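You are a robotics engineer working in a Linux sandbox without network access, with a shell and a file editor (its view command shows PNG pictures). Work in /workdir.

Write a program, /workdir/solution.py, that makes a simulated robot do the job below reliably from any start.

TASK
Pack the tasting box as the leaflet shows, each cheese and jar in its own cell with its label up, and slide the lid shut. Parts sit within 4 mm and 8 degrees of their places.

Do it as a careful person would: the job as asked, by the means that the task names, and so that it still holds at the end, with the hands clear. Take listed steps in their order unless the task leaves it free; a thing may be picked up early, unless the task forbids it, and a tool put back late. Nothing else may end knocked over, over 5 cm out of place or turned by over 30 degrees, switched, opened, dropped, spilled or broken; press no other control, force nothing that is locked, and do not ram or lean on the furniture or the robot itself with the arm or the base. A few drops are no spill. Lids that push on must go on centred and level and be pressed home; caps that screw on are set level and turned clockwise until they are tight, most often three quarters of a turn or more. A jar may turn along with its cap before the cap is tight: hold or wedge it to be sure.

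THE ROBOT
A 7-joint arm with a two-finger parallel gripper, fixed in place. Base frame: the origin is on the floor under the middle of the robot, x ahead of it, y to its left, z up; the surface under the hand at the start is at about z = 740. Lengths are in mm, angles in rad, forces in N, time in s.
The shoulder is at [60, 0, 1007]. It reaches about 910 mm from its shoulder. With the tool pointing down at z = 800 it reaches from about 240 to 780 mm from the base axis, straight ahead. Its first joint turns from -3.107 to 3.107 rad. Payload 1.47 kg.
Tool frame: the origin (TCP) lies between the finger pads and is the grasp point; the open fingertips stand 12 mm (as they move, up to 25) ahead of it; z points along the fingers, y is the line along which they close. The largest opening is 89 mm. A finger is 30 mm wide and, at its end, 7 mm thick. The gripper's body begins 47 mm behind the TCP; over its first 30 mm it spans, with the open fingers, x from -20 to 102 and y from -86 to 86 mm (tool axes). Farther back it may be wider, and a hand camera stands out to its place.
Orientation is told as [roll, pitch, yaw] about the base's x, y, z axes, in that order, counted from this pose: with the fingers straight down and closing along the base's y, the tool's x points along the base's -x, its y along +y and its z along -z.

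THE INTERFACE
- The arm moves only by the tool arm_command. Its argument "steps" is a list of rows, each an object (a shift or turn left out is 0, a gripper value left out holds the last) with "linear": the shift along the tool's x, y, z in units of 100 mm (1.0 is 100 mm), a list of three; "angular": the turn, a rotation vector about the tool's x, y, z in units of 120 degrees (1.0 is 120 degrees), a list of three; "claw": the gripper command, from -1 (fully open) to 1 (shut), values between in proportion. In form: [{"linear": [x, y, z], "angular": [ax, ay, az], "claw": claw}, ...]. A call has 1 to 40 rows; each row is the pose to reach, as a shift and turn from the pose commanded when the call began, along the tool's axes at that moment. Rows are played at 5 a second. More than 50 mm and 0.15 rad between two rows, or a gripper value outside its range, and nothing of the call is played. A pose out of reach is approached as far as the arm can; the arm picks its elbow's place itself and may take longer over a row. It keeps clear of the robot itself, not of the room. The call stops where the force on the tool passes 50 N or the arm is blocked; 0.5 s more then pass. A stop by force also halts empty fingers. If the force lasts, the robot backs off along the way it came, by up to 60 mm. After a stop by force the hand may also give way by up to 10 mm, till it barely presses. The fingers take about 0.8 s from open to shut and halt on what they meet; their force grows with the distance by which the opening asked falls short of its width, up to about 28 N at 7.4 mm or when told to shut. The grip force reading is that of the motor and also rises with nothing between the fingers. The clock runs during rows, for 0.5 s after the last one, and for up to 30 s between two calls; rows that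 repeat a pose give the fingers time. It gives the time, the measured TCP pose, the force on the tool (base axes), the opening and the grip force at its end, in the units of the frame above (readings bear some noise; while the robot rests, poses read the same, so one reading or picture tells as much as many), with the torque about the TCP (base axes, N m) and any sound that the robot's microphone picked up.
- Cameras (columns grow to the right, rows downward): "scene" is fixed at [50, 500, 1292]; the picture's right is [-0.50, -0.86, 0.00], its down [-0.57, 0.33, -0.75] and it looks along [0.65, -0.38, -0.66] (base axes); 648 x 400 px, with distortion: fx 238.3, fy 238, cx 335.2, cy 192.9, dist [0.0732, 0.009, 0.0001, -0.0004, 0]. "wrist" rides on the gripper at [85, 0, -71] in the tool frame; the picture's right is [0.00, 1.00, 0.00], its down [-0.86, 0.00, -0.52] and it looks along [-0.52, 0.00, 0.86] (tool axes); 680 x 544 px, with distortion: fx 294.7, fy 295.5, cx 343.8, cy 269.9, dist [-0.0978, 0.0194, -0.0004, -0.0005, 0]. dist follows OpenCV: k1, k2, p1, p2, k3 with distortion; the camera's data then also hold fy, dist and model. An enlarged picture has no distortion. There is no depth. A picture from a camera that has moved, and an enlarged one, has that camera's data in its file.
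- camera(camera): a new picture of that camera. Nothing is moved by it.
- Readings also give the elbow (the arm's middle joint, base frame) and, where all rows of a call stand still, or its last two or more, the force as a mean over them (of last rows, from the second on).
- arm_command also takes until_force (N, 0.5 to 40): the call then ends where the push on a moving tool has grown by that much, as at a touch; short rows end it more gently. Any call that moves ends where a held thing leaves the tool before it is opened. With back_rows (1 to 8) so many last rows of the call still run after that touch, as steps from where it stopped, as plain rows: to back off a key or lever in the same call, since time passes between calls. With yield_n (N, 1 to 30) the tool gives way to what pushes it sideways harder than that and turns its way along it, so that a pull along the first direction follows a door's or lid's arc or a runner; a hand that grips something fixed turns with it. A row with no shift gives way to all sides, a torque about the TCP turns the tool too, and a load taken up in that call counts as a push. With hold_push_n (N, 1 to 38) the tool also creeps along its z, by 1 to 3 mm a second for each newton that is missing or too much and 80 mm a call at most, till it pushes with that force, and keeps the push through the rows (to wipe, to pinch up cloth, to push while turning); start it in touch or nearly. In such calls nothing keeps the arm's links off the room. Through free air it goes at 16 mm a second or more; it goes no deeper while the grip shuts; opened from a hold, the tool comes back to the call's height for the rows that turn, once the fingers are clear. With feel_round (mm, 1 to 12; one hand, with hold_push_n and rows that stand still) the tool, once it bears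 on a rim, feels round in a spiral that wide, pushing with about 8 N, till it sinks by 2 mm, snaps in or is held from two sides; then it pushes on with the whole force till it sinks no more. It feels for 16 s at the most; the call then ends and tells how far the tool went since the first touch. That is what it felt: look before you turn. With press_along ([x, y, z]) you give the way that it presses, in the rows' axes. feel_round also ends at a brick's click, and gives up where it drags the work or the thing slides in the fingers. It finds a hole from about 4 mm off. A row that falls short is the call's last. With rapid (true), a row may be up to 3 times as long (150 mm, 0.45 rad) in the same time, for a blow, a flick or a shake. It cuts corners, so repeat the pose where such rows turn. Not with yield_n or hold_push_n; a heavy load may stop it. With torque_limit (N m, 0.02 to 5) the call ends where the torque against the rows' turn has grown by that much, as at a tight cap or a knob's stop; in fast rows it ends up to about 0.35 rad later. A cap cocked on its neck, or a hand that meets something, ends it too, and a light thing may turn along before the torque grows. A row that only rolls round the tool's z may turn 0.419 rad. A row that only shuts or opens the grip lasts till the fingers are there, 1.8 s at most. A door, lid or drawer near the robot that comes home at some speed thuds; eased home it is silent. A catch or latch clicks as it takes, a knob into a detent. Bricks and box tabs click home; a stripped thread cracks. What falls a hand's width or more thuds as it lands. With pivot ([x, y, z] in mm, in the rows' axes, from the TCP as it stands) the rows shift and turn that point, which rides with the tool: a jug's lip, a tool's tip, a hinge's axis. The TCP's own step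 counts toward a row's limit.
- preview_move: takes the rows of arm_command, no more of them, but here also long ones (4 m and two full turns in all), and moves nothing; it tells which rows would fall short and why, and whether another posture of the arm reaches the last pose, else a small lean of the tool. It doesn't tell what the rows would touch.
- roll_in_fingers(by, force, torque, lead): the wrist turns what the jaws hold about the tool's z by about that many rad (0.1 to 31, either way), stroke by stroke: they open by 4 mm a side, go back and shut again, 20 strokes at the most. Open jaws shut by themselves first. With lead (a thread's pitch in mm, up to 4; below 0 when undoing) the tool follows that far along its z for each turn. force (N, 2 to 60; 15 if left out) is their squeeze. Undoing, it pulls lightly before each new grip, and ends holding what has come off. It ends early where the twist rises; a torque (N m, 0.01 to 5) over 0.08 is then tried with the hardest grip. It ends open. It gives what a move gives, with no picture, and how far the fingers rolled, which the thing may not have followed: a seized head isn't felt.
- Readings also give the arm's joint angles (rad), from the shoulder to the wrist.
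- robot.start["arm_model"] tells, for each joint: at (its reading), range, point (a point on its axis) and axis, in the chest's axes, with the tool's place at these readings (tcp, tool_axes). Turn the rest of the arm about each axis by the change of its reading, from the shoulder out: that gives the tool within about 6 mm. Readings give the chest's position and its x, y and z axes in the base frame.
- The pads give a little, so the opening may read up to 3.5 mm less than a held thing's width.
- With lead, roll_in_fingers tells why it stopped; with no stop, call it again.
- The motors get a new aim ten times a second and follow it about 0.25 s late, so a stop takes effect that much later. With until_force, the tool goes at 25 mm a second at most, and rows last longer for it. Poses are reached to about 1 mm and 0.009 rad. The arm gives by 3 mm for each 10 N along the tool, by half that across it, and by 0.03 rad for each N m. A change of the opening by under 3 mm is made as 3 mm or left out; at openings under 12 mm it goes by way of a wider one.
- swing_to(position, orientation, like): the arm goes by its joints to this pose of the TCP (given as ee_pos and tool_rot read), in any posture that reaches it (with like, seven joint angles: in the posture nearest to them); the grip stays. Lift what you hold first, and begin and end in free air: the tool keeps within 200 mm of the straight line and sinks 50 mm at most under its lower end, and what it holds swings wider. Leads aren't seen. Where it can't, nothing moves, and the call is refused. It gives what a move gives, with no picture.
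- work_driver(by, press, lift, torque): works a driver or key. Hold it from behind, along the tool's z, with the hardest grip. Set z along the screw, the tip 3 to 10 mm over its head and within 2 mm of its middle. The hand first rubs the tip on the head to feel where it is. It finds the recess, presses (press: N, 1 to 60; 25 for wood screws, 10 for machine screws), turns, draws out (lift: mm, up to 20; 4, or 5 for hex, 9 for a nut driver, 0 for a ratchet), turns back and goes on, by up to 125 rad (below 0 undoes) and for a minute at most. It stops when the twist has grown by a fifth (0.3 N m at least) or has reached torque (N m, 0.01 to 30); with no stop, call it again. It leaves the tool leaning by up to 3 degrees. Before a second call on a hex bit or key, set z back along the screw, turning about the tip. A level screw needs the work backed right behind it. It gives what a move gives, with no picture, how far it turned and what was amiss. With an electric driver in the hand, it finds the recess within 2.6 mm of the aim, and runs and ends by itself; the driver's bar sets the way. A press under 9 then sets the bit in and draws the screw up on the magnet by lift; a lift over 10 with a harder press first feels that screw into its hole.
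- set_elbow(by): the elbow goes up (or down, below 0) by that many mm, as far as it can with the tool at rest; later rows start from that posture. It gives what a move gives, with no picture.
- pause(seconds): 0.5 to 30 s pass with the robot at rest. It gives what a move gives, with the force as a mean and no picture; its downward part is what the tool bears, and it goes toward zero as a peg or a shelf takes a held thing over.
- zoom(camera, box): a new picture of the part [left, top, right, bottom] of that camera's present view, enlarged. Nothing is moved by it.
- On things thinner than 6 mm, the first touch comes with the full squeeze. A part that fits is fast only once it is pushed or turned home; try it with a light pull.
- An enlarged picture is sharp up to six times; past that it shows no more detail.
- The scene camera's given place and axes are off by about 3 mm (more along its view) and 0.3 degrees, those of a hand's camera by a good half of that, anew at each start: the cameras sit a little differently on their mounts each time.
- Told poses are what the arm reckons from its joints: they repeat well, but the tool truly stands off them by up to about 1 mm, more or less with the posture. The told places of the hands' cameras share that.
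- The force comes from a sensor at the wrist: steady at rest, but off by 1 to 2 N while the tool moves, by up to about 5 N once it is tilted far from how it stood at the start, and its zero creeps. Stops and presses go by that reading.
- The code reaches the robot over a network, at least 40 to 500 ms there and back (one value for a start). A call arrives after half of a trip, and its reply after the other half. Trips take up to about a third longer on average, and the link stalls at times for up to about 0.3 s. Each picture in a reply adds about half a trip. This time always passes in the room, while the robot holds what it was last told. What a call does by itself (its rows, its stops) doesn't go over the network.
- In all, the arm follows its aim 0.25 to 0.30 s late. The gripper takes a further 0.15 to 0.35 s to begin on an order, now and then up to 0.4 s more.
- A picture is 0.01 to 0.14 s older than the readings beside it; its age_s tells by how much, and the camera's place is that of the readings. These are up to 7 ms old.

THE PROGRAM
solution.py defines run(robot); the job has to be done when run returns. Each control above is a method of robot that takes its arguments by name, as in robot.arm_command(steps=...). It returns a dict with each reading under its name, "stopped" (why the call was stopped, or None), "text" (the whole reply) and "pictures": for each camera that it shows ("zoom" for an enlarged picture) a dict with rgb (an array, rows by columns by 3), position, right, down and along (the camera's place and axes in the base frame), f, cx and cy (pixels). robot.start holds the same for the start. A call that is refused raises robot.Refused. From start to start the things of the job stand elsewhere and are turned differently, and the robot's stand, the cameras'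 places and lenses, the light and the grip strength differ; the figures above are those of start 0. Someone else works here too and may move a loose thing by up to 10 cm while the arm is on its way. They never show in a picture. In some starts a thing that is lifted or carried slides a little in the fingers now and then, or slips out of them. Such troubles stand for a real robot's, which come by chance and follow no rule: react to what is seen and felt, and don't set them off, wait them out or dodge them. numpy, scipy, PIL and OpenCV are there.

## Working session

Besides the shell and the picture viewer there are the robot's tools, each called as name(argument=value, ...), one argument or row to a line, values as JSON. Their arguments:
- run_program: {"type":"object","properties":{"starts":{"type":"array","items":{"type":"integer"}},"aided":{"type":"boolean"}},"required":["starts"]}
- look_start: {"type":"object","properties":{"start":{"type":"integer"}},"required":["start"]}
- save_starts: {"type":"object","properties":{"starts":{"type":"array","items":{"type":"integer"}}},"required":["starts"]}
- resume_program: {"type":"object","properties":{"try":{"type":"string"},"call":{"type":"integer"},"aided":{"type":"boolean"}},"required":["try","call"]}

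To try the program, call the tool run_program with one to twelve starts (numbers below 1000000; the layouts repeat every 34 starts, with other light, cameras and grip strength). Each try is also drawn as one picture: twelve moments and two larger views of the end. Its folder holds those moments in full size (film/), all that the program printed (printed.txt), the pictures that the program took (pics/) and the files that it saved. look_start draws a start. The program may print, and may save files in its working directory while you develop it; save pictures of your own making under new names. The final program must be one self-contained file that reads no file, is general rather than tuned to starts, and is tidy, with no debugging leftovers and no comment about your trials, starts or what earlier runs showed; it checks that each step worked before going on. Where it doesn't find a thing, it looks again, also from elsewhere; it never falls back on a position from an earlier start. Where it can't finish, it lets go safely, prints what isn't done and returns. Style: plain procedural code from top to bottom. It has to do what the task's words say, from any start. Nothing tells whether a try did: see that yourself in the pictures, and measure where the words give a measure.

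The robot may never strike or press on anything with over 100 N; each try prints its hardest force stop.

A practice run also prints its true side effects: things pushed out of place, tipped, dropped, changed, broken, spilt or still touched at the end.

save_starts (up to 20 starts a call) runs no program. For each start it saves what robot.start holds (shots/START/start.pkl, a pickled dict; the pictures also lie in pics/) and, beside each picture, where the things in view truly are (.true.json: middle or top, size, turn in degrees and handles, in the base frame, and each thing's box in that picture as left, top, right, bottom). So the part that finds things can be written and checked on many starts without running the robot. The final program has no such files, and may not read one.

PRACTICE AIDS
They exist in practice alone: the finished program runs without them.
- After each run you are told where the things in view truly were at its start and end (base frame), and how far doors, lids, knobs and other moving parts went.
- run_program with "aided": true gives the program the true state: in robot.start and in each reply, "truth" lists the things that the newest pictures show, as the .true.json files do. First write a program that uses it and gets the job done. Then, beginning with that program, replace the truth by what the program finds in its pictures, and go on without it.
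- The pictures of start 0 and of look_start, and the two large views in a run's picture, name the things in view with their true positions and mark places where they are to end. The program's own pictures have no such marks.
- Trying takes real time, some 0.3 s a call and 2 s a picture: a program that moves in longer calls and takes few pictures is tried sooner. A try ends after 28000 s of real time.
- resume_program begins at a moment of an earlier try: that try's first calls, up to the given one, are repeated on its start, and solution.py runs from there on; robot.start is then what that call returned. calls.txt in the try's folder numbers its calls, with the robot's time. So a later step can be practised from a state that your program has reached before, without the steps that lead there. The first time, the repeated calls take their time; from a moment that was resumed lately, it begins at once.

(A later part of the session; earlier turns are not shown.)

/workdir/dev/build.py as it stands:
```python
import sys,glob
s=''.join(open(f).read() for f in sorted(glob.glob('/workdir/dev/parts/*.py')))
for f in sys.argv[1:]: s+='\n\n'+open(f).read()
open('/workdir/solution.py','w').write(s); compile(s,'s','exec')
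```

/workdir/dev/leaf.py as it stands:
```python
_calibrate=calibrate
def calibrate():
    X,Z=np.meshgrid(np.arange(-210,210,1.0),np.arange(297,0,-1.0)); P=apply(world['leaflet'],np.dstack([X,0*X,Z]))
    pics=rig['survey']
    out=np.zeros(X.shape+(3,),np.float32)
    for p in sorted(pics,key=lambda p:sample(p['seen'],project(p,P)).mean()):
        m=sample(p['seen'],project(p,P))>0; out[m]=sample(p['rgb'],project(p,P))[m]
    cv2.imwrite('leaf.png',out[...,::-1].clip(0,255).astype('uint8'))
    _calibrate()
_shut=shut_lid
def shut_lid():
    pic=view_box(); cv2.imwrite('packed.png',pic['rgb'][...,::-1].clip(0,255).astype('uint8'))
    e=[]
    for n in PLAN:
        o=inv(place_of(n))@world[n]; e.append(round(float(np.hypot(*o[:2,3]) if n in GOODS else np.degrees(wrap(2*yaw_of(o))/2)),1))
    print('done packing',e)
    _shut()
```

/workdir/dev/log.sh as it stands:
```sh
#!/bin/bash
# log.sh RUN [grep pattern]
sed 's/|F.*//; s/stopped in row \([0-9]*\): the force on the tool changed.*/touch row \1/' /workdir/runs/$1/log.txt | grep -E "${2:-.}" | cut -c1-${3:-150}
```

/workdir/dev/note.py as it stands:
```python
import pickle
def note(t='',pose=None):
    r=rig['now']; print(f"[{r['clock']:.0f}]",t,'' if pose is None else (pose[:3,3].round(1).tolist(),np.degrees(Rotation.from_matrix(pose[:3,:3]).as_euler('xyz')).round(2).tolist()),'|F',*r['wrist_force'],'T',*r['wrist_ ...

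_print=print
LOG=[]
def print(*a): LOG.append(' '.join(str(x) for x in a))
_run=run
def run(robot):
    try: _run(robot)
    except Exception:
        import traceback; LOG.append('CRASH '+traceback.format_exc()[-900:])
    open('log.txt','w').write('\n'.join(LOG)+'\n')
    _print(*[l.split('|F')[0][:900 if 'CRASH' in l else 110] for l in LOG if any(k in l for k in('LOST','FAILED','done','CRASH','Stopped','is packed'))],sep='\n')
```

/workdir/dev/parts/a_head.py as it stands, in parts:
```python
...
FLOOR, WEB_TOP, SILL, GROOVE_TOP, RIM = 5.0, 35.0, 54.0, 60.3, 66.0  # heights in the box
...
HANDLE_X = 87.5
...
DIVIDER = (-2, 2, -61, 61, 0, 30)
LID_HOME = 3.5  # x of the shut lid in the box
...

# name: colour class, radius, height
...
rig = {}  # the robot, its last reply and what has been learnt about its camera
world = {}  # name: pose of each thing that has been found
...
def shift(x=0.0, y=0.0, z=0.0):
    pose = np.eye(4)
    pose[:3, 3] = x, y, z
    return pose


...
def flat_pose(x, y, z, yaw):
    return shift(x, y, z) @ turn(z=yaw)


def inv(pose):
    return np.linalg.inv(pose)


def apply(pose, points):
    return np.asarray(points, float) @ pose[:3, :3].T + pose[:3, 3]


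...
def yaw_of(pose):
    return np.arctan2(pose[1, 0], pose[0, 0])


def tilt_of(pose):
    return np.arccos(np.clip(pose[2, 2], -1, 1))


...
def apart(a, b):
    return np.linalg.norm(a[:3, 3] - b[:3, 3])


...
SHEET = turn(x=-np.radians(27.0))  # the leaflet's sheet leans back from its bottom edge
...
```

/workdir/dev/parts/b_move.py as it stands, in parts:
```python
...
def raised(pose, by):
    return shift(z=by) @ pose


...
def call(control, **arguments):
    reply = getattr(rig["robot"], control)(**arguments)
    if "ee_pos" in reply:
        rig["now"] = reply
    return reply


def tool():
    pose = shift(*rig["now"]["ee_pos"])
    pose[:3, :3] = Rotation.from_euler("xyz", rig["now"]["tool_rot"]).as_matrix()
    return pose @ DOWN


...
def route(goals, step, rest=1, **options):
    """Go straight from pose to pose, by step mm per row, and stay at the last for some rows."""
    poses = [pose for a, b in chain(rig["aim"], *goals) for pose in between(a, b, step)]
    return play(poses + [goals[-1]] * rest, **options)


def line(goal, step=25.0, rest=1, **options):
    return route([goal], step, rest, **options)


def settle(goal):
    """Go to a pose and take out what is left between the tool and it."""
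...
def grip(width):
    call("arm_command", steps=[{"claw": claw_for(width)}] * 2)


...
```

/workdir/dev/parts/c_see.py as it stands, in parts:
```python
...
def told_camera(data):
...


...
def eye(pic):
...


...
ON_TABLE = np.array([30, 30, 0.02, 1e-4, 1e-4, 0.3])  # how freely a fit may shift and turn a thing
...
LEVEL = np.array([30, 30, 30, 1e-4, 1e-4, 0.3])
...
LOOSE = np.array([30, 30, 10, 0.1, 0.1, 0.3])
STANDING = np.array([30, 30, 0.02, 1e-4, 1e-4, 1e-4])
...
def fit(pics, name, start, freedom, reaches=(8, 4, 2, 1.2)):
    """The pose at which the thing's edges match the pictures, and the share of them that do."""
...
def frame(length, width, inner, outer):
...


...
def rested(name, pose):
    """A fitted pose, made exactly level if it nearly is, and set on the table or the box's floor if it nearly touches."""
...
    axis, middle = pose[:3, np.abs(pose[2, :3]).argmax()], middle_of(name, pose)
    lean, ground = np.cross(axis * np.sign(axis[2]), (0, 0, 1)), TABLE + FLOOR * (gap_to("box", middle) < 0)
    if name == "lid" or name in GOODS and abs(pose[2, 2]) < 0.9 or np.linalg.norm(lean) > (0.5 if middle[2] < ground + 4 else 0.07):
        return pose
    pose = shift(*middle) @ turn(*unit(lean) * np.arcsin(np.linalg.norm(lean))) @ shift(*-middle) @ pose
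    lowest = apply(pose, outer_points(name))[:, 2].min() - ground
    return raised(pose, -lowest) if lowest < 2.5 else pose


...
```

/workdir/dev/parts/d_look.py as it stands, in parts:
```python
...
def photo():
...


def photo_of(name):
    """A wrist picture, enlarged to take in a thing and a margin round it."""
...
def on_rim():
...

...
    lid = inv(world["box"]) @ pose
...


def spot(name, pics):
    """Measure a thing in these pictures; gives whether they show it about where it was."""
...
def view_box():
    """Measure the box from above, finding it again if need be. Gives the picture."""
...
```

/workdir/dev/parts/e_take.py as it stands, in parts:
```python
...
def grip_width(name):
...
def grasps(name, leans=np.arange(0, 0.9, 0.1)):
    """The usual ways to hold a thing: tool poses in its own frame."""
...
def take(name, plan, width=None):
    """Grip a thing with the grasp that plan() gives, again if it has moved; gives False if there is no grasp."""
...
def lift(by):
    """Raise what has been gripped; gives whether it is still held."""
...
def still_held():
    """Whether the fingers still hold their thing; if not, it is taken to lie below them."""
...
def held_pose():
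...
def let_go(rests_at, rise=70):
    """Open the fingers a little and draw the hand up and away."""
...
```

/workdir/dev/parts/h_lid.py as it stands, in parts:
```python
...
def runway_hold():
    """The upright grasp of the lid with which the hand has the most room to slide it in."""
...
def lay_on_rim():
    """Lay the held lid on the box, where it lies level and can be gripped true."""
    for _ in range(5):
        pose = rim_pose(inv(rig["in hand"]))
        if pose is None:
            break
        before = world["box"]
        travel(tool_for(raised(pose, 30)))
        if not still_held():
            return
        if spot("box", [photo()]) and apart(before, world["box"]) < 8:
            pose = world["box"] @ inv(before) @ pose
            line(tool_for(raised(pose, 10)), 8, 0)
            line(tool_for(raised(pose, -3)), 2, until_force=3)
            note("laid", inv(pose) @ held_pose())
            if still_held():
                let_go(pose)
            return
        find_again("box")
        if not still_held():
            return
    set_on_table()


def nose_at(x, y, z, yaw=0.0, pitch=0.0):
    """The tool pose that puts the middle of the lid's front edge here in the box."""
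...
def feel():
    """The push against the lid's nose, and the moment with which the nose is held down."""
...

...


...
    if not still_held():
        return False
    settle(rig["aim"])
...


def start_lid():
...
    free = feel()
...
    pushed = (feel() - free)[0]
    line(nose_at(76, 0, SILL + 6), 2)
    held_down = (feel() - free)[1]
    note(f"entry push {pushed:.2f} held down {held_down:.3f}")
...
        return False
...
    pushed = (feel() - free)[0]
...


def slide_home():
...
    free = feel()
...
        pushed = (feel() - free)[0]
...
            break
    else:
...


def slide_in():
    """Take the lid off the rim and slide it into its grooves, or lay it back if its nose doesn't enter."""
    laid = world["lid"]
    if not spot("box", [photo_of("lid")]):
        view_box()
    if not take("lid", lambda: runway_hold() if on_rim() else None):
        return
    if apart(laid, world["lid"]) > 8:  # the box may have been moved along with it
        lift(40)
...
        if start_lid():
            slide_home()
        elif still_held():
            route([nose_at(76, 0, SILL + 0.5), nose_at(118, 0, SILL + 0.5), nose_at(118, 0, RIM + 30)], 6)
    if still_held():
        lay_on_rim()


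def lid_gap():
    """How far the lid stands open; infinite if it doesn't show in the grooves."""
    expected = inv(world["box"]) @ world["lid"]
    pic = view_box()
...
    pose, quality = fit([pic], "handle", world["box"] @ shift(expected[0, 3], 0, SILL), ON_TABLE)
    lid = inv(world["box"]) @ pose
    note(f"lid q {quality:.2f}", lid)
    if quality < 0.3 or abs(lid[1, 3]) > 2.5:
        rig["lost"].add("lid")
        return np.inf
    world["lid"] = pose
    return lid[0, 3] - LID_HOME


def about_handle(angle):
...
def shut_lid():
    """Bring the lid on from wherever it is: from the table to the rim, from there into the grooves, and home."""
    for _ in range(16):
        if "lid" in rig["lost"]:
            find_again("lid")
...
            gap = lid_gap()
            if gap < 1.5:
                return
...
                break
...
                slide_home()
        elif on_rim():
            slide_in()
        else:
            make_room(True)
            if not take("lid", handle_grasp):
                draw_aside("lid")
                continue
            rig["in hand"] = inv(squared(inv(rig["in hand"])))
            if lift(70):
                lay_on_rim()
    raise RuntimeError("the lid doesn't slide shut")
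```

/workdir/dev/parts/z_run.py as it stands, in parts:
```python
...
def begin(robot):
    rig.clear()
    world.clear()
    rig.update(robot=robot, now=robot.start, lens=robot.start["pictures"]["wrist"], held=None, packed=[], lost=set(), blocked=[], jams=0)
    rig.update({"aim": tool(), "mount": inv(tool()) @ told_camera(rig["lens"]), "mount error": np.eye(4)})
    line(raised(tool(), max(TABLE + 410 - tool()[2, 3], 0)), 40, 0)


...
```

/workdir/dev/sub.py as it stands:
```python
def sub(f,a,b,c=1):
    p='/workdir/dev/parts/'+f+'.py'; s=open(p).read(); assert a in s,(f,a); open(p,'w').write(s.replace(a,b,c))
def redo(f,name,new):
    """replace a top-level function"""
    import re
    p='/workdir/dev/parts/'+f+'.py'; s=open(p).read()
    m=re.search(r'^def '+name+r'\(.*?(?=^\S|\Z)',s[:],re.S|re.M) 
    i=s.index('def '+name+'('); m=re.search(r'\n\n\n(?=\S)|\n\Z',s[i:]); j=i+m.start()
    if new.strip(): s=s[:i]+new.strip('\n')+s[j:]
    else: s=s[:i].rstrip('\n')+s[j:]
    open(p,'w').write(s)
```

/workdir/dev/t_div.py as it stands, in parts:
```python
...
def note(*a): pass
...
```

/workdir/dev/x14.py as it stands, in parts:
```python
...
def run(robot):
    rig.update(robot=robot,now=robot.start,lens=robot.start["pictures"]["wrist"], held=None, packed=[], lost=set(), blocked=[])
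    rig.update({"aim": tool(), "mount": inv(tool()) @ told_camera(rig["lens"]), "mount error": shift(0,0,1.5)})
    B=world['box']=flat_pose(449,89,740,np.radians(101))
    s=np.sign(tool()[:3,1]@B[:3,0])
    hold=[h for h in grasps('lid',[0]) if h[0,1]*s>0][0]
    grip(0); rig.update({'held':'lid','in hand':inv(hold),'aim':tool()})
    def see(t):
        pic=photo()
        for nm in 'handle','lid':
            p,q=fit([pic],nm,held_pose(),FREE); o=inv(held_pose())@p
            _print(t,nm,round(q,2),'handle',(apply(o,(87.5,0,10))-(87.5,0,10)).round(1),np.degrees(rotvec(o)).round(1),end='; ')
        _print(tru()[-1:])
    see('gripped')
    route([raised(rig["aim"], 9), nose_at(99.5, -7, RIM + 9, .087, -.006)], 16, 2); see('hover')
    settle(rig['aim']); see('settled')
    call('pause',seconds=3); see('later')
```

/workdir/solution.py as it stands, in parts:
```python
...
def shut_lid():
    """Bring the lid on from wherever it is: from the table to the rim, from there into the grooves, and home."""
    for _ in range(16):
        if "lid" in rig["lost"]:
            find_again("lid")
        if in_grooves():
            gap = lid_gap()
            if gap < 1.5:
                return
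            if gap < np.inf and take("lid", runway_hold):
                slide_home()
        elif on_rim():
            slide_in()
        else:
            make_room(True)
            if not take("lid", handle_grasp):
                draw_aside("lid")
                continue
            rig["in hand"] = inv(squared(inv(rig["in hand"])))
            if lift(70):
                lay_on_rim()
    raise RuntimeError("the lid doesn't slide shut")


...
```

```bash
cd /workdir && cat > dev/e.py <<'E'
exec(open('/workdir/dev/sub.py').read())
redo('h_lid','start_lid','''
def handle_in_hand():
    """Where the camera sees the held lid's handle, in the tool frame."""
    pose, _ = fit([photo()], "lid", held_pose(), SLID, (12, 6, 3, 1.5))
    return apply(inv(tool()) @ pose, (HANDLE_X, 0, 10))


def line_up():
    """Carry the lid from the rim to the box's open end; gives whether it still sits in the fingers as it was gripped."""
    gripped = handle_in_hand()
    route([raised(rig["aim"], 16), nose_at(99.5, -7, RIM + 16, ASKEW, DIP)], 16, 2)
    if not still_held():
        return False
    settle(rig["aim"])
    slid = handle_in_hand() - gripped
    note(f"nose slid {slid.round(1).tolist()}", inv(world["box"]) @ held_pose() @ shift(-95.5))
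    if np.linalg.norm(slid) > 3:
        rig["in hand"] = shift(*slid) @ rig["in hand"]
    return np.linalg.norm(slid) <= 3


def start_lid():
    """Lead the lid's nose into the grooves, one corner ahead of the other; gives whether it is in and runs freely."""
    free = feel()
    route([nose_at(99.5, -7, SILL + 3, ASKEW, DIP)], 4, 0)
    route([nose_at(99.5, -7, SILL - 1.8, ASKEW, DIP), nose_at(99.5, 0, SILL - 1.8, ASKEW, DIP)], 2, 0)
    route([nose_at(96, 0, SILL - 1.8, ASKEW, DIP), nose_at(88, 0, SILL - 1.5, 0, DIP)], 1.2, 0)
    line(nose_at(76, 0, SILL - 0.5, 0, DIP), 3)
    pushed = (feel() - free)[0]
    line(nose_at(76, 0, SILL + 6), 2)
    held_down = (feel() - free)[1]
    note(f"entry push {pushed:.2f} held down {held_down:.3f}")
    if not still_held() or pushed > PUSH or held_down < 0.04:
        return False
    route([nose_at(72, 0, SILL + 0.5), nose_at(42, 0, SILL + 0.5)], 4)
    pushed = (feel() - free)[0]
    note(f"entry second push {pushed:.2f}")
    return pushed < PUSH and still_held()
''')
redo('h_lid','slide_home','''
def slide_home():
    """Push the lid home between loosened fingers, where it can't bind; stop if it starts to take the box along."""
    slack, start = 3, (inv(world["box"]) @ held_pose())[0, 3] - 95.5
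    end = LID_HOME - 95.5 - slack - 2
    grip(grip_width("lid") + 2 * slack)
    free = feel()
    for x in np.linspace(start - slack, end + 8, 2 + int((start - end) / 45))[1:]:
        line(nose_at(x, 0, SILL + 0.5), 8)
        pushed = (feel() - free)[0]
        note(f"stroke {x:.0f} push {pushed:.2f}")
        if pushed > PUSH:
            rig["jams"] += 1
            break
    else:
        line(nose_at(end, 0, SILL + 0.5), 1.5, 2)
    let_go(world["box"] @ shift(max((inv(world["box"]) @ held_pose())[0, 3] + slack, LID_HOME), 0, SILL))
''')
redo('h_lid','slide_in','''
def slide_in():
    """Take the lid off the rim and slide it into its grooves, or lay it back if its nose doesn't enter."""
    laid = world["lid"]
    if not spot("box", [photo_of("lid")]):
        view_box()
    if not take("lid", lambda: runway_hold() if on_rim() else None):
        return
    if apart(laid, world["lid"]) > 8:  # the box may have been moved along with it
        lift(40)
    elif line_up():
        if start_lid():
            slide_home()
        elif still_held():
            route([nose_at(76, 0, SILL + 0.5), nose_at(118, 0, SILL + 0.5), nose_at(118, 0, RIM + 30)], 6)
    if still_held():
        lay_on_rim()
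''')
redo('h_lid','lid_gap','''
def lid_gap():
    """How far the lid stands open; infinite if it doesn't show in the grooves."""
    expected = inv(world["box"]) @ world["lid"]
    pic = view_box()
    if expected[0, 3] > 25:
        return expected[0, 3] - LID_HOME
    pose, quality = fit([pic], "handle", world["box"] @ shift(expected[0, 3], 0, SILL), ON_TABLE)
    lid = inv(world["box"]) @ pose
    note(f"lid q {quality:.2f}", lid)
    if quality < 0.3 or abs(lid[1, 3]) > 2.5:
        rig["lost"].add("lid")
        return np.inf
    world["lid"] = pose
    return lid[0, 3] - LID_HOME
''')
sub('h_lid','''        if in_grooves():
            gap = lid_gap()
            if gap < 1.5:
                return
            if gap < np.inf and take("lid", runway_hold):
''','''        if in_grooves(world["lid"]):
            gap = lid_gap()
            if gap < 1.5:
                return
            if rig["jams"] > 3:
                break
            if gap < np.inf and take("lid", lambda: runway_hold() if in_grooves(world["lid"]) else None):
''')
redo('d_look','in_grooves','''
def in_grooves(pose):
    """Judged by the handle, which hangs a little low while the lid is far out."""
    lid = inv(world["box"]) @ pose
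    x, y, z = apply(lid, (HANDLE_X, 0, 0))
    return 80 < x < 270 and abs(y) < 6 and -10 < z - SILL < 5 and abs(yaw_of(lid)) < 0.08 and tilt_of(lid) < 0.2
''')
sub('c_see','''nearly touches."""
''','''nearly touches."""
    if name == "lid" and in_grooves(pose):
        x, y, z = apply(inv(world["box"]) @ pose, (HANDLE_X, 0, 0))
        return world["box"] @ shift(x - HANDLE_X, y, min(z, SILL))
''')
sub('c_see','''LOOSE = np.array''','''SLID = np.array([30, 30, 30, 0.01, 0.01, 0.01])
LOOSE = np.array''')
sub('a_head','''LID_HOME = 3.5  # x of the shut lid in the box
''','''LID_HOME = 3.5  # x of the shut lid in the box
ASKEW, DIP = 0.087, -0.006  # the lid's yaw and pitch as its nose enters the grooves
PUSH = 1.0  # N; with more than this, the lid is pushing the box along
''')
sub('z_run','blocked=[])','blocked=[], jams=0)')
E
python3 dev/e.py
cat > dev/x15.py <<'E'
# resume in the lid phase (fingers open above the packed box)
def _run(robot):
    rig.update(robot=robot,now=robot.start,lens=robot.start["pictures"]["wrist"], held=None, packed=[], lost=set(), blocked=[],jams=0)
    rig.update({"aim": tool(), "mount": inv(tool()) @ told_camera(rig["lens"]), "mount error": np.eye(4)})
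    world['box']=flat_pose(*BOX); world['leaflet']=flat_pose(*LEAF)@SHEET; world['lid']=LID()
    SETUP()
    shut_lid(); print('done')
E
cat > dev/x15a.py <<'E'
BOX=(449.5,89,740,np.radians(100.7)); LEAF=(618,-36,740,np.radians(-88.7))
LID=lambda: world['box']@flat_pose(-25,0,RIM,0.7)
def SETUP():
    rig['mount error']=shift(*CAL); line(raised(tool(),70),15)
E
grep calib runs/035_start27/log.txt | cut -c1-60
```

```text
[61] calibrated [0.9, -0.5, 1.0] rms 0.33 n 4  |F 0.0 0.1 -0
```

```bash
cd /workdir && sed -i 's/^BOX=/CAL=(0.9,-0.5,1.0)\nBOX=/' dev/x15a.py && python3 dev/build.py dev/note.py dev/x15.py dev/x15a.py
```

```text
(no output)
```

resume_program(
  try="035_start27",
  call=335,
)

```text
start 27: the program ran to its end; ended at 848 s after 43 calls; force stops 0; side effects: none; picture: runs/038_start27/film.png
truly, at the start (base frame, mm): open tasting box middle [449.0, 89.0, 773.0], turned 101.0 degrees; cross divider middle [612.0, 341.0, 761.0], turned -76.0 degrees; cross divider middle [627.0, 283.0, 761.0], turned -76.0 degrees; baby chilli cheese middle [526.0, 453.0, 760.0], turned -16.0 degrees; mini fig jam jar middle [478.0, 323.0, 762.0], turned -172.0 degrees; baby nettle cheese middle [372.0, 264.0, 760.0], turned -71.0 degrees; baby young cheese middle [332.0, 497.0, 760.0], turned -82.0 degrees; mini mustard jar middle [382.0, 412.0, 762.0], turned 3.0 degrees; baby old cheese middle [274.0, 275.0, 760.0], turned -2.0 degrees; sliding box lid middle [420.0, -128.0, 757.0], turned 177.0 degrees
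truly, at the end (base frame, mm): open tasting box middle [452.0, 87.0, 773.0], turned 101.0 degrees; sliding box lid middle [450.0, 91.0, 803.0], turned 100.0 degrees; leaflet middle [713.0, -35.0, 873.0], turned -89.0 degrees; divider block middle [620.0, 312.0, 748.0], turned -76.0 degrees; lid rest middle [308.0, -216.0, 747.0], turned -86.0 degrees
done
```

```bash
cd /workdir && dev/log.sh $(ls runs | tail -1) . 150
```

```text
[766] take lid [347.6, 0.35, 837.49, 0.54, 0.0, 0.0]  
[771] spot lid q 0.83 moved 3.3 ([457.0, 66.0, 806.0], [-0.0, -0.0, 140.66]) 
[793] nose slid [-1.4, 0.4, 1.4] ([99.3, -6.4, 81.8], [0.29, -0.4, 4.79]) 
[812] entry push 0.20 held down 0.110  
[818] entry second push 0.08  
[825] stroke 7 push -0.21  
[830] stroke -25 push -0.28  
[834] stroke -57 push -0.21  
[838] stroke -89 push -0.10  
[847] lid q 0.94 ([2.8, -0.0, 54.0], [-0.0, 0.0, -0.15]) 
done
```

```bash
cd /workdir && cat > dev/x15a.py <<'E'
CAL=(0.9,-0.5,1.0)
BOX=(449.5,89,740,np.radians(100.7)); LEAF=(618,-36,740,np.radians(-88.7))
LID=lambda: world['box']@flat_pose(-25,0,RIM,0.7)
def SETUP():
    rig['mount error']=shift(*CAL)
    s=np.sign(tool()[:3,1]@world['box'][:3,0])
    hold=[h for h in grasps('lid',[0]) if h[0,1]*s>0][0]
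    grip(0); rig.update({'held':'lid','in hand':inv(hold),'aim':tool()})
    call('pause',seconds=0.5)
    if line_up():
        if start_lid(): slide_home()
    if still_held(): lay_on_rim()
E
python3 dev/build.py dev/note.py dev/x15.py dev/x15a.py; awk '$2>800 && $2<835' runs/035_start27/calls.txt | tr '\n' ';'
```

```text
350 801.4 s arm_command;351 804.1 s arm_command;352 806.4 s arm_command;353 806.8 s zoom;354 809.5 s arm_command;355 815.1 s arm_command;356 815.6 s camera;357 820.1 s arm_command;358 820.5 s camera;359 825.0 s arm_command;360 825.5 s camera;361 830.0 s arm_command;362 830.5 s camera;
```

resume_program(
  try="035_start27",
  call=335,
)

```text
start 27: the program ran to its end; ended at 832 s after 33 calls; force stops 0; side effects: none; picture: runs/039_start27/film.png
truly, at the start (base frame, mm): open tasting box middle [449.0, 89.0, 773.0], turned 101.0 degrees; cross divider middle [612.0, 341.0, 761.0], turned -76.0 degrees; cross divider middle [627.0, 283.0, 761.0], turned -76.0 degrees; baby chilli cheese middle [526.0, 453.0, 760.0], turned -16.0 degrees; mini fig jam jar middle [478.0, 323.0, 762.0], turned -172.0 degrees; baby nettle cheese middle [372.0, 264.0, 760.0], turned -71.0 degrees; baby young cheese middle [332.0, 497.0, 760.0], turned -82.0 degrees; mini mustard jar middle [382.0, 412.0, 762.0], turned 3.0 degrees; baby old cheese middle [274.0, 275.0, 760.0], turned -2.0 degrees; sliding box lid middle [420.0, -128.0, 757.0], turned 177.0 degrees
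truly, at the end (base frame, mm): open tasting box middle [451.0, 88.0, 773.0], turned 101.0 degrees; sliding box lid middle [450.0, 92.0, 803.0], turned 101.0 degrees; leaflet middle [713.0, -35.0, 873.0], turned -89.0 degrees; divider block middle [620.0, 312.0, 748.0], turned -76.0 degrees; lid rest middle [308.0, -216.0, 747.0], turned -86.0 degrees
done
```

```bash
cd /workdir && dev/log.sh $(ls runs | tail -1) . 150
```

```text
[777] nose slid [-0.3, 0.1, 0.4] ([99.9, -7.0, 82.1], [0.17, -0.11, 4.8]) 
[797] entry push 0.08 held down 0.232  
[802] entry second push -0.10  
[810] stroke 7 push 0.16  
[814] stroke -25 push 0.20  
[818] stroke -57 push 0.12  
[822] stroke -89 push 0.12  
[831] lid q 0.92 ([2.6, -0.1, 54.0], [-0.0, 0.0, -0.05]) 
done
```

```bash
cd /workdir && cat > dev/x15a.py <<'E'
CAL=(0.9,-0.5,1.0)
BOX=(449.5,89,740,np.radians(100.7)); LEAF=(618,-36,740,np.radians(-88.7))
LID=lambda: world['box']@flat_pose(-25,0,RIM,0.7)
def SETUP():
    global handle_in_hand
    rig['mount error']=shift(*CAL)
    s=np.sign(tool()[:3,1]@world['box'][:3,0])
    hold=[h for h in grasps('lid',[0]) if h[0,1]*s>0][0]
    grip(0); rig.update({'held':'lid','in hand':inv(hold),'aim':tool()})
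    real=handle_in_hand
    def first():
        global handle_in_hand
        handle_in_hand=real
        return apply(rig['in hand'],(HANDLE_X,0,10))
    handle_in_hand=first
    route([raised(rig['aim'],7),raised(rig['aim'],14)],4); grip(16.5); grip(0)  if 0 else grip(0)
    if line_up():
        if start_lid(): slide_home()
    if still_held(): lay_on_rim()
E
sed -i '/route(\[raised(rig\[.aim.\],7)/d' dev/x15a.py
cat > dev/x15b.py <<'E'
CAL=(0.9,-0.5,1.0)
BOX=(449.5,89,740,np.radians(100.7)); LEAF=(618,-36,740,np.radians(-88.7))
LID=lambda: world['box']@shift(3.5,0,SILL)
def SETUP():
    rig['mount error']=shift(*CAL)
E
python3 dev/build.py dev/note.py dev/x15.py dev/x15a.py; sed -i 's/lens=robot.start\["pictures"\]\["wrist"\], held=None, packed=\[\], lost=set(), blocked=\[\],jams=0)/held=None, packed=[], lost=set(), blocked=[],jams=0); rig["lens"]=call("camera",camera="wrist")["pictures"]["wrist"]/' dev/x15.py; python3 dev/build.py dev/note.py dev/x15.py dev/x15a.py
```

```text
(no output)
```

resume_program(
  try="035_start27",
  call=338,
)

```text
start 27: the program ran to its end; ended at 835 s after 32 calls; force stops 0; side effects: none; picture: runs/040_start27/film.png
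truly, at the start (base frame, mm): open tasting box middle [449.0, 89.0, 773.0], turned 101.0 degrees; cross divider middle [612.0, 341.0, 761.0], turned -76.0 degrees; cross divider middle [627.0, 283.0, 761.0], turned -76.0 degrees; baby chilli cheese middle [526.0, 453.0, 760.0], turned -16.0 degrees; mini fig jam jar middle [478.0, 323.0, 762.0], turned -172.0 degrees; baby nettle cheese middle [372.0, 264.0, 760.0], turned -71.0 degrees; baby young cheese middle [332.0, 497.0, 760.0], turned -82.0 degrees; mini mustard jar middle [382.0, 412.0, 762.0], turned 3.0 degrees; baby old cheese middle [274.0, 275.0, 760.0], turned -2.0 degrees; sliding box lid middle [420.0, -128.0, 757.0], turned 177.0 degrees
truly, at the end (base frame, mm): open tasting box middle [451.0, 88.0, 773.0], turned 101.0 degrees; sliding box lid middle [450.0, 91.0, 803.0], turned 101.0 degrees; leaflet middle [713.0, -35.0, 873.0], turned -89.0 degrees; divider block middle [620.0, 312.0, 748.0], turned -76.0 degrees; lid rest middle [308.0, -216.0, 747.0], turned -86.0 degrees
done
```

```bash
cd /workdir && dev/log.sh $(ls runs | tail -1) . 150; python3 dev/build.py dev/note.py dev/x15.py dev/x15b.py
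```

```text
[780] nose slid [0.2, -0.1, 1.4] ([99.8, -6.3, 81.8], [0.4, -0.57, 4.97]) 
[800] entry push -0.08 held down 0.203  
[805] entry second push -0.04  
[812] stroke 7 push 0.02  
[816] stroke -25 push -0.04  
[821] stroke -57 push -0.02  
[825] stroke -89 push -0.12  
[834] lid q 0.92 ([2.7, -0.7, 54.0], [-0.0, 0.0, 0.1]) 
done
```

resume_program(
  try="035_start27",
  call=356,
)

```text
start 27: the program ran to its end; ended at 981 s after 69 calls; force stops 0; side effects: none; picture: runs/041_start27/film.png
truly, at the start (base frame, mm): open tasting box middle [449.0, 89.0, 773.0], turned 101.0 degrees; cross divider middle [612.0, 341.0, 761.0], turned -76.0 degrees; cross divider middle [627.0, 283.0, 761.0], turned -76.0 degrees; baby chilli cheese middle [526.0, 453.0, 760.0], turned -16.0 degrees; mini fig jam jar middle [478.0, 323.0, 762.0], turned -172.0 degrees; baby nettle cheese middle [372.0, 264.0, 760.0], turned -71.0 degrees; baby young cheese middle [332.0, 497.0, 760.0], turned -82.0 degrees; mini mustard jar middle [382.0, 412.0, 762.0], turned 3.0 degrees; baby old cheese middle [274.0, 275.0, 760.0], turned -2.0 degrees; sliding box lid middle [420.0, -128.0, 757.0], turned 177.0 degrees
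truly, at the end (base frame, mm): open tasting box middle [479.0, -58.0, 773.0], turned 101.0 degrees; sliding box lid middle [478.0, -54.0, 803.0], turned 100.0 degrees; leaflet middle [713.0, -35.0, 873.0], turned -89.0 degrees; lid rest middle [308.0, -216.0, 747.0], turned -86.0 degrees; divider block middle [620.0, 312.0, 748.0], turned -76.0 degrees
done
```

```bash
cd /workdir && dev/log.sh $(ls runs | tail -1) . 150
```

```text
[818] spot box q 0.20 moved 5.8 ([451.9, 94.3, 740.0], [0.0, -0.0, 99.02]) 
[858] found second divider 0.40 ([455.5, -90.8, 746.0], [0.0, 0.0, 99.97]) 
[858] found nettle cheese 0.00  
[858] found old cheese 0.00  
[858] found mustard jar 0.30 ([957.4, 357.3, 740.0], [0.0, -0.0, -0.0]) 
[904] lid q 0.00 ([3.5, 0.0, 54.0], [-0.0, 0.0, 0.0]) 
[924] nearby lid q 0.61 ([449.7, 90.1, 791.3], [-0.63, 3.13, 100.2]) 
[930] spot box q 0.66 moved 3.4 ([478.0, -55.9, 739.9], [0.0, -0.0, 100.67]) 
[930] take lid [413.57, 0.44, 818.02, -0.26, 0.0, 0.0]  
[936] spot lid q 0.56 moved 0.7 ([450.7, 90.5, 786.5], [0.0, -0.01, 100.41]) 
[939] spot lid q 0.52 moved 0.2 ([450.5, 90.4, 786.5], [0.0, -0.01, 100.41]) 
[948] stop touch row 7
[959] stroke 16 push -0.34  
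[963] stroke -19 push -0.40  
[967] stroke -54 push -0.55  
[971] stroke -89 push -0.32  
[981] lid q 0.93 ([3.4, -1.0, 54.0], [-0.0, 0.0, -0.0]) 
done
```

```bash
cd /workdir && cat > dev/e.py <<'E'
exec(open('/workdir/dev/sub.py').read())
sub('c_see','y, min(z, SILL))','y, np.clip(z, SILL - 4, SILL))')
E
python3 dev/e.py; cat > dev/x15a.py <<'E'
CAL=(0.9,-0.5,1.0)
BOX=(449.5,89,740,np.radians(100.7)); LEAF=(618,-36,740,np.radians(-88.7))
LID=lambda: world['box']@flat_pose(-25,0,RIM,0.7)
def SETUP():
    global handle_in_hand
    rig['mount error']=shift(*CAL); line(raised(tool(),70),15)
    real=handle_in_hand; n=[0]; keep=[0]
    def fake():
        n[0]+=1; k=(n[0]-1)//2
        if n[0]%2:
            keep[0]=real()
            if k<3:
                grip(21); line(raised(rig['aim'],(7,7.5,5)[k]),3); grip(0)
            return keep[0]
        return keep[0] if k in (1,2) else real()
    handle_in_hand=fake
E
python3 dev/build.py dev/note.py dev/x15.py dev/x15a.py
```

```text
(no output)
```

resume_program(
  try="035_start27",
  call=335,
)

```text
start 27: the program ran to its end; ended at 1010 s after 118 calls; force stops 0; side effects: none; picture: runs/042_start27/film.png
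truly, at the start (base frame, mm): open tasting box middle [449.0, 89.0, 773.0], turned 101.0 degrees; cross divider middle [612.0, 341.0, 761.0], turned -76.0 degrees; cross divider middle [627.0, 283.0, 761.0], turned -76.0 degrees; baby chilli cheese middle [526.0, 453.0, 760.0], turned -16.0 degrees; mini fig jam jar middle [478.0, 323.0, 762.0], turned -172.0 degrees; baby nettle cheese middle [372.0, 264.0, 760.0], turned -71.0 degrees; baby young cheese middle [332.0, 497.0, 760.0], turned -82.0 degrees; mini mustard jar middle [382.0, 412.0, 762.0], turned 3.0 degrees; baby old cheese middle [274.0, 275.0, 760.0], turned -2.0 degrees; sliding box lid middle [420.0, -128.0, 757.0], turned 177.0 degrees
truly, at the end (base frame, mm): open tasting box middle [456.0, 63.0, 773.0], turned 101.0 degrees; sliding box lid middle [455.0, 67.0, 803.0], turned 101.0 degrees; leaflet middle [713.0, -35.0, 873.0], turned -89.0 degrees; divider block middle [620.0, 312.0, 748.0], turned -76.0 degrees; lid rest middle [308.0, -216.0, 747.0], turned -86.0 degrees
done
```

```bash
cd /workdir && dev/log.sh $(ls runs | tail -1) . 150
```

```text
[766] take lid [347.6, 0.35, 837.49, 0.54, 0.0, 0.0]  
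[771] spot lid q 0.84 moved 3.1 ([456.8, 66.0, 806.0], [-0.0, -0.0, 140.65]) 
[798] nose slid [-1.9, 0.4, 8.4] ([99.6, -7.2, 81.4], [0.34, -0.52, 4.93]) 
[807] stop touch row 8
[807] laid ([-0.3, 0.1, -1.6], [-0.0, -0.06, -0.01]) 
[812] take lid [391.2, 0.38, 837.49, 0.01, 0.0, -0.0]  
[844] nose slid [0.0, 0.0, 0.0] ([99.0, -5.6, 82.0], [-0.0, -0.29, 4.5]) 
[862] entry push 1.92 held down 0.047  
[871] spot box q 0.39 moved 1.1 ([451.7, 87.7, 740.0], [-0.0, -0.0, 100.73]) 
[916] stop touch row 3
[916] laid ([0.1, 0.9, 8.8], [0.17, -0.11, -0.27]) 
[920] take lid [387.24, 0.32, 837.47, 0.07, 0.0, -0.0]  
[955] nose slid [0.0, 0.0, 0.0] ([100.0, -6.9, 83.0], [0.11, -0.4, 4.96]) 
[974] entry push -0.08 held down 0.079  
[980] entry second push -0.35  
[987] stroke 7 push 0.23  
[992] stroke -25 push -0.00  
[996] stroke -57 push 0.14  
[1000] stroke -89 push 0.02  
[1009] lid q 0.93 ([2.9, -0.4, 54.0], [-0.0, 0.0, 0.09]) 
done
```

```bash
cd /workdir && sed -i 's/line(tool_for(raised(pose, 10)), 8, 0)/line(tool_for(raised(pose, 13)), 8, 0)/' dev/parts/h_lid.py && python3 dev/build.py dev/note.py dev/leaf.py
```

```text
(no output)
```

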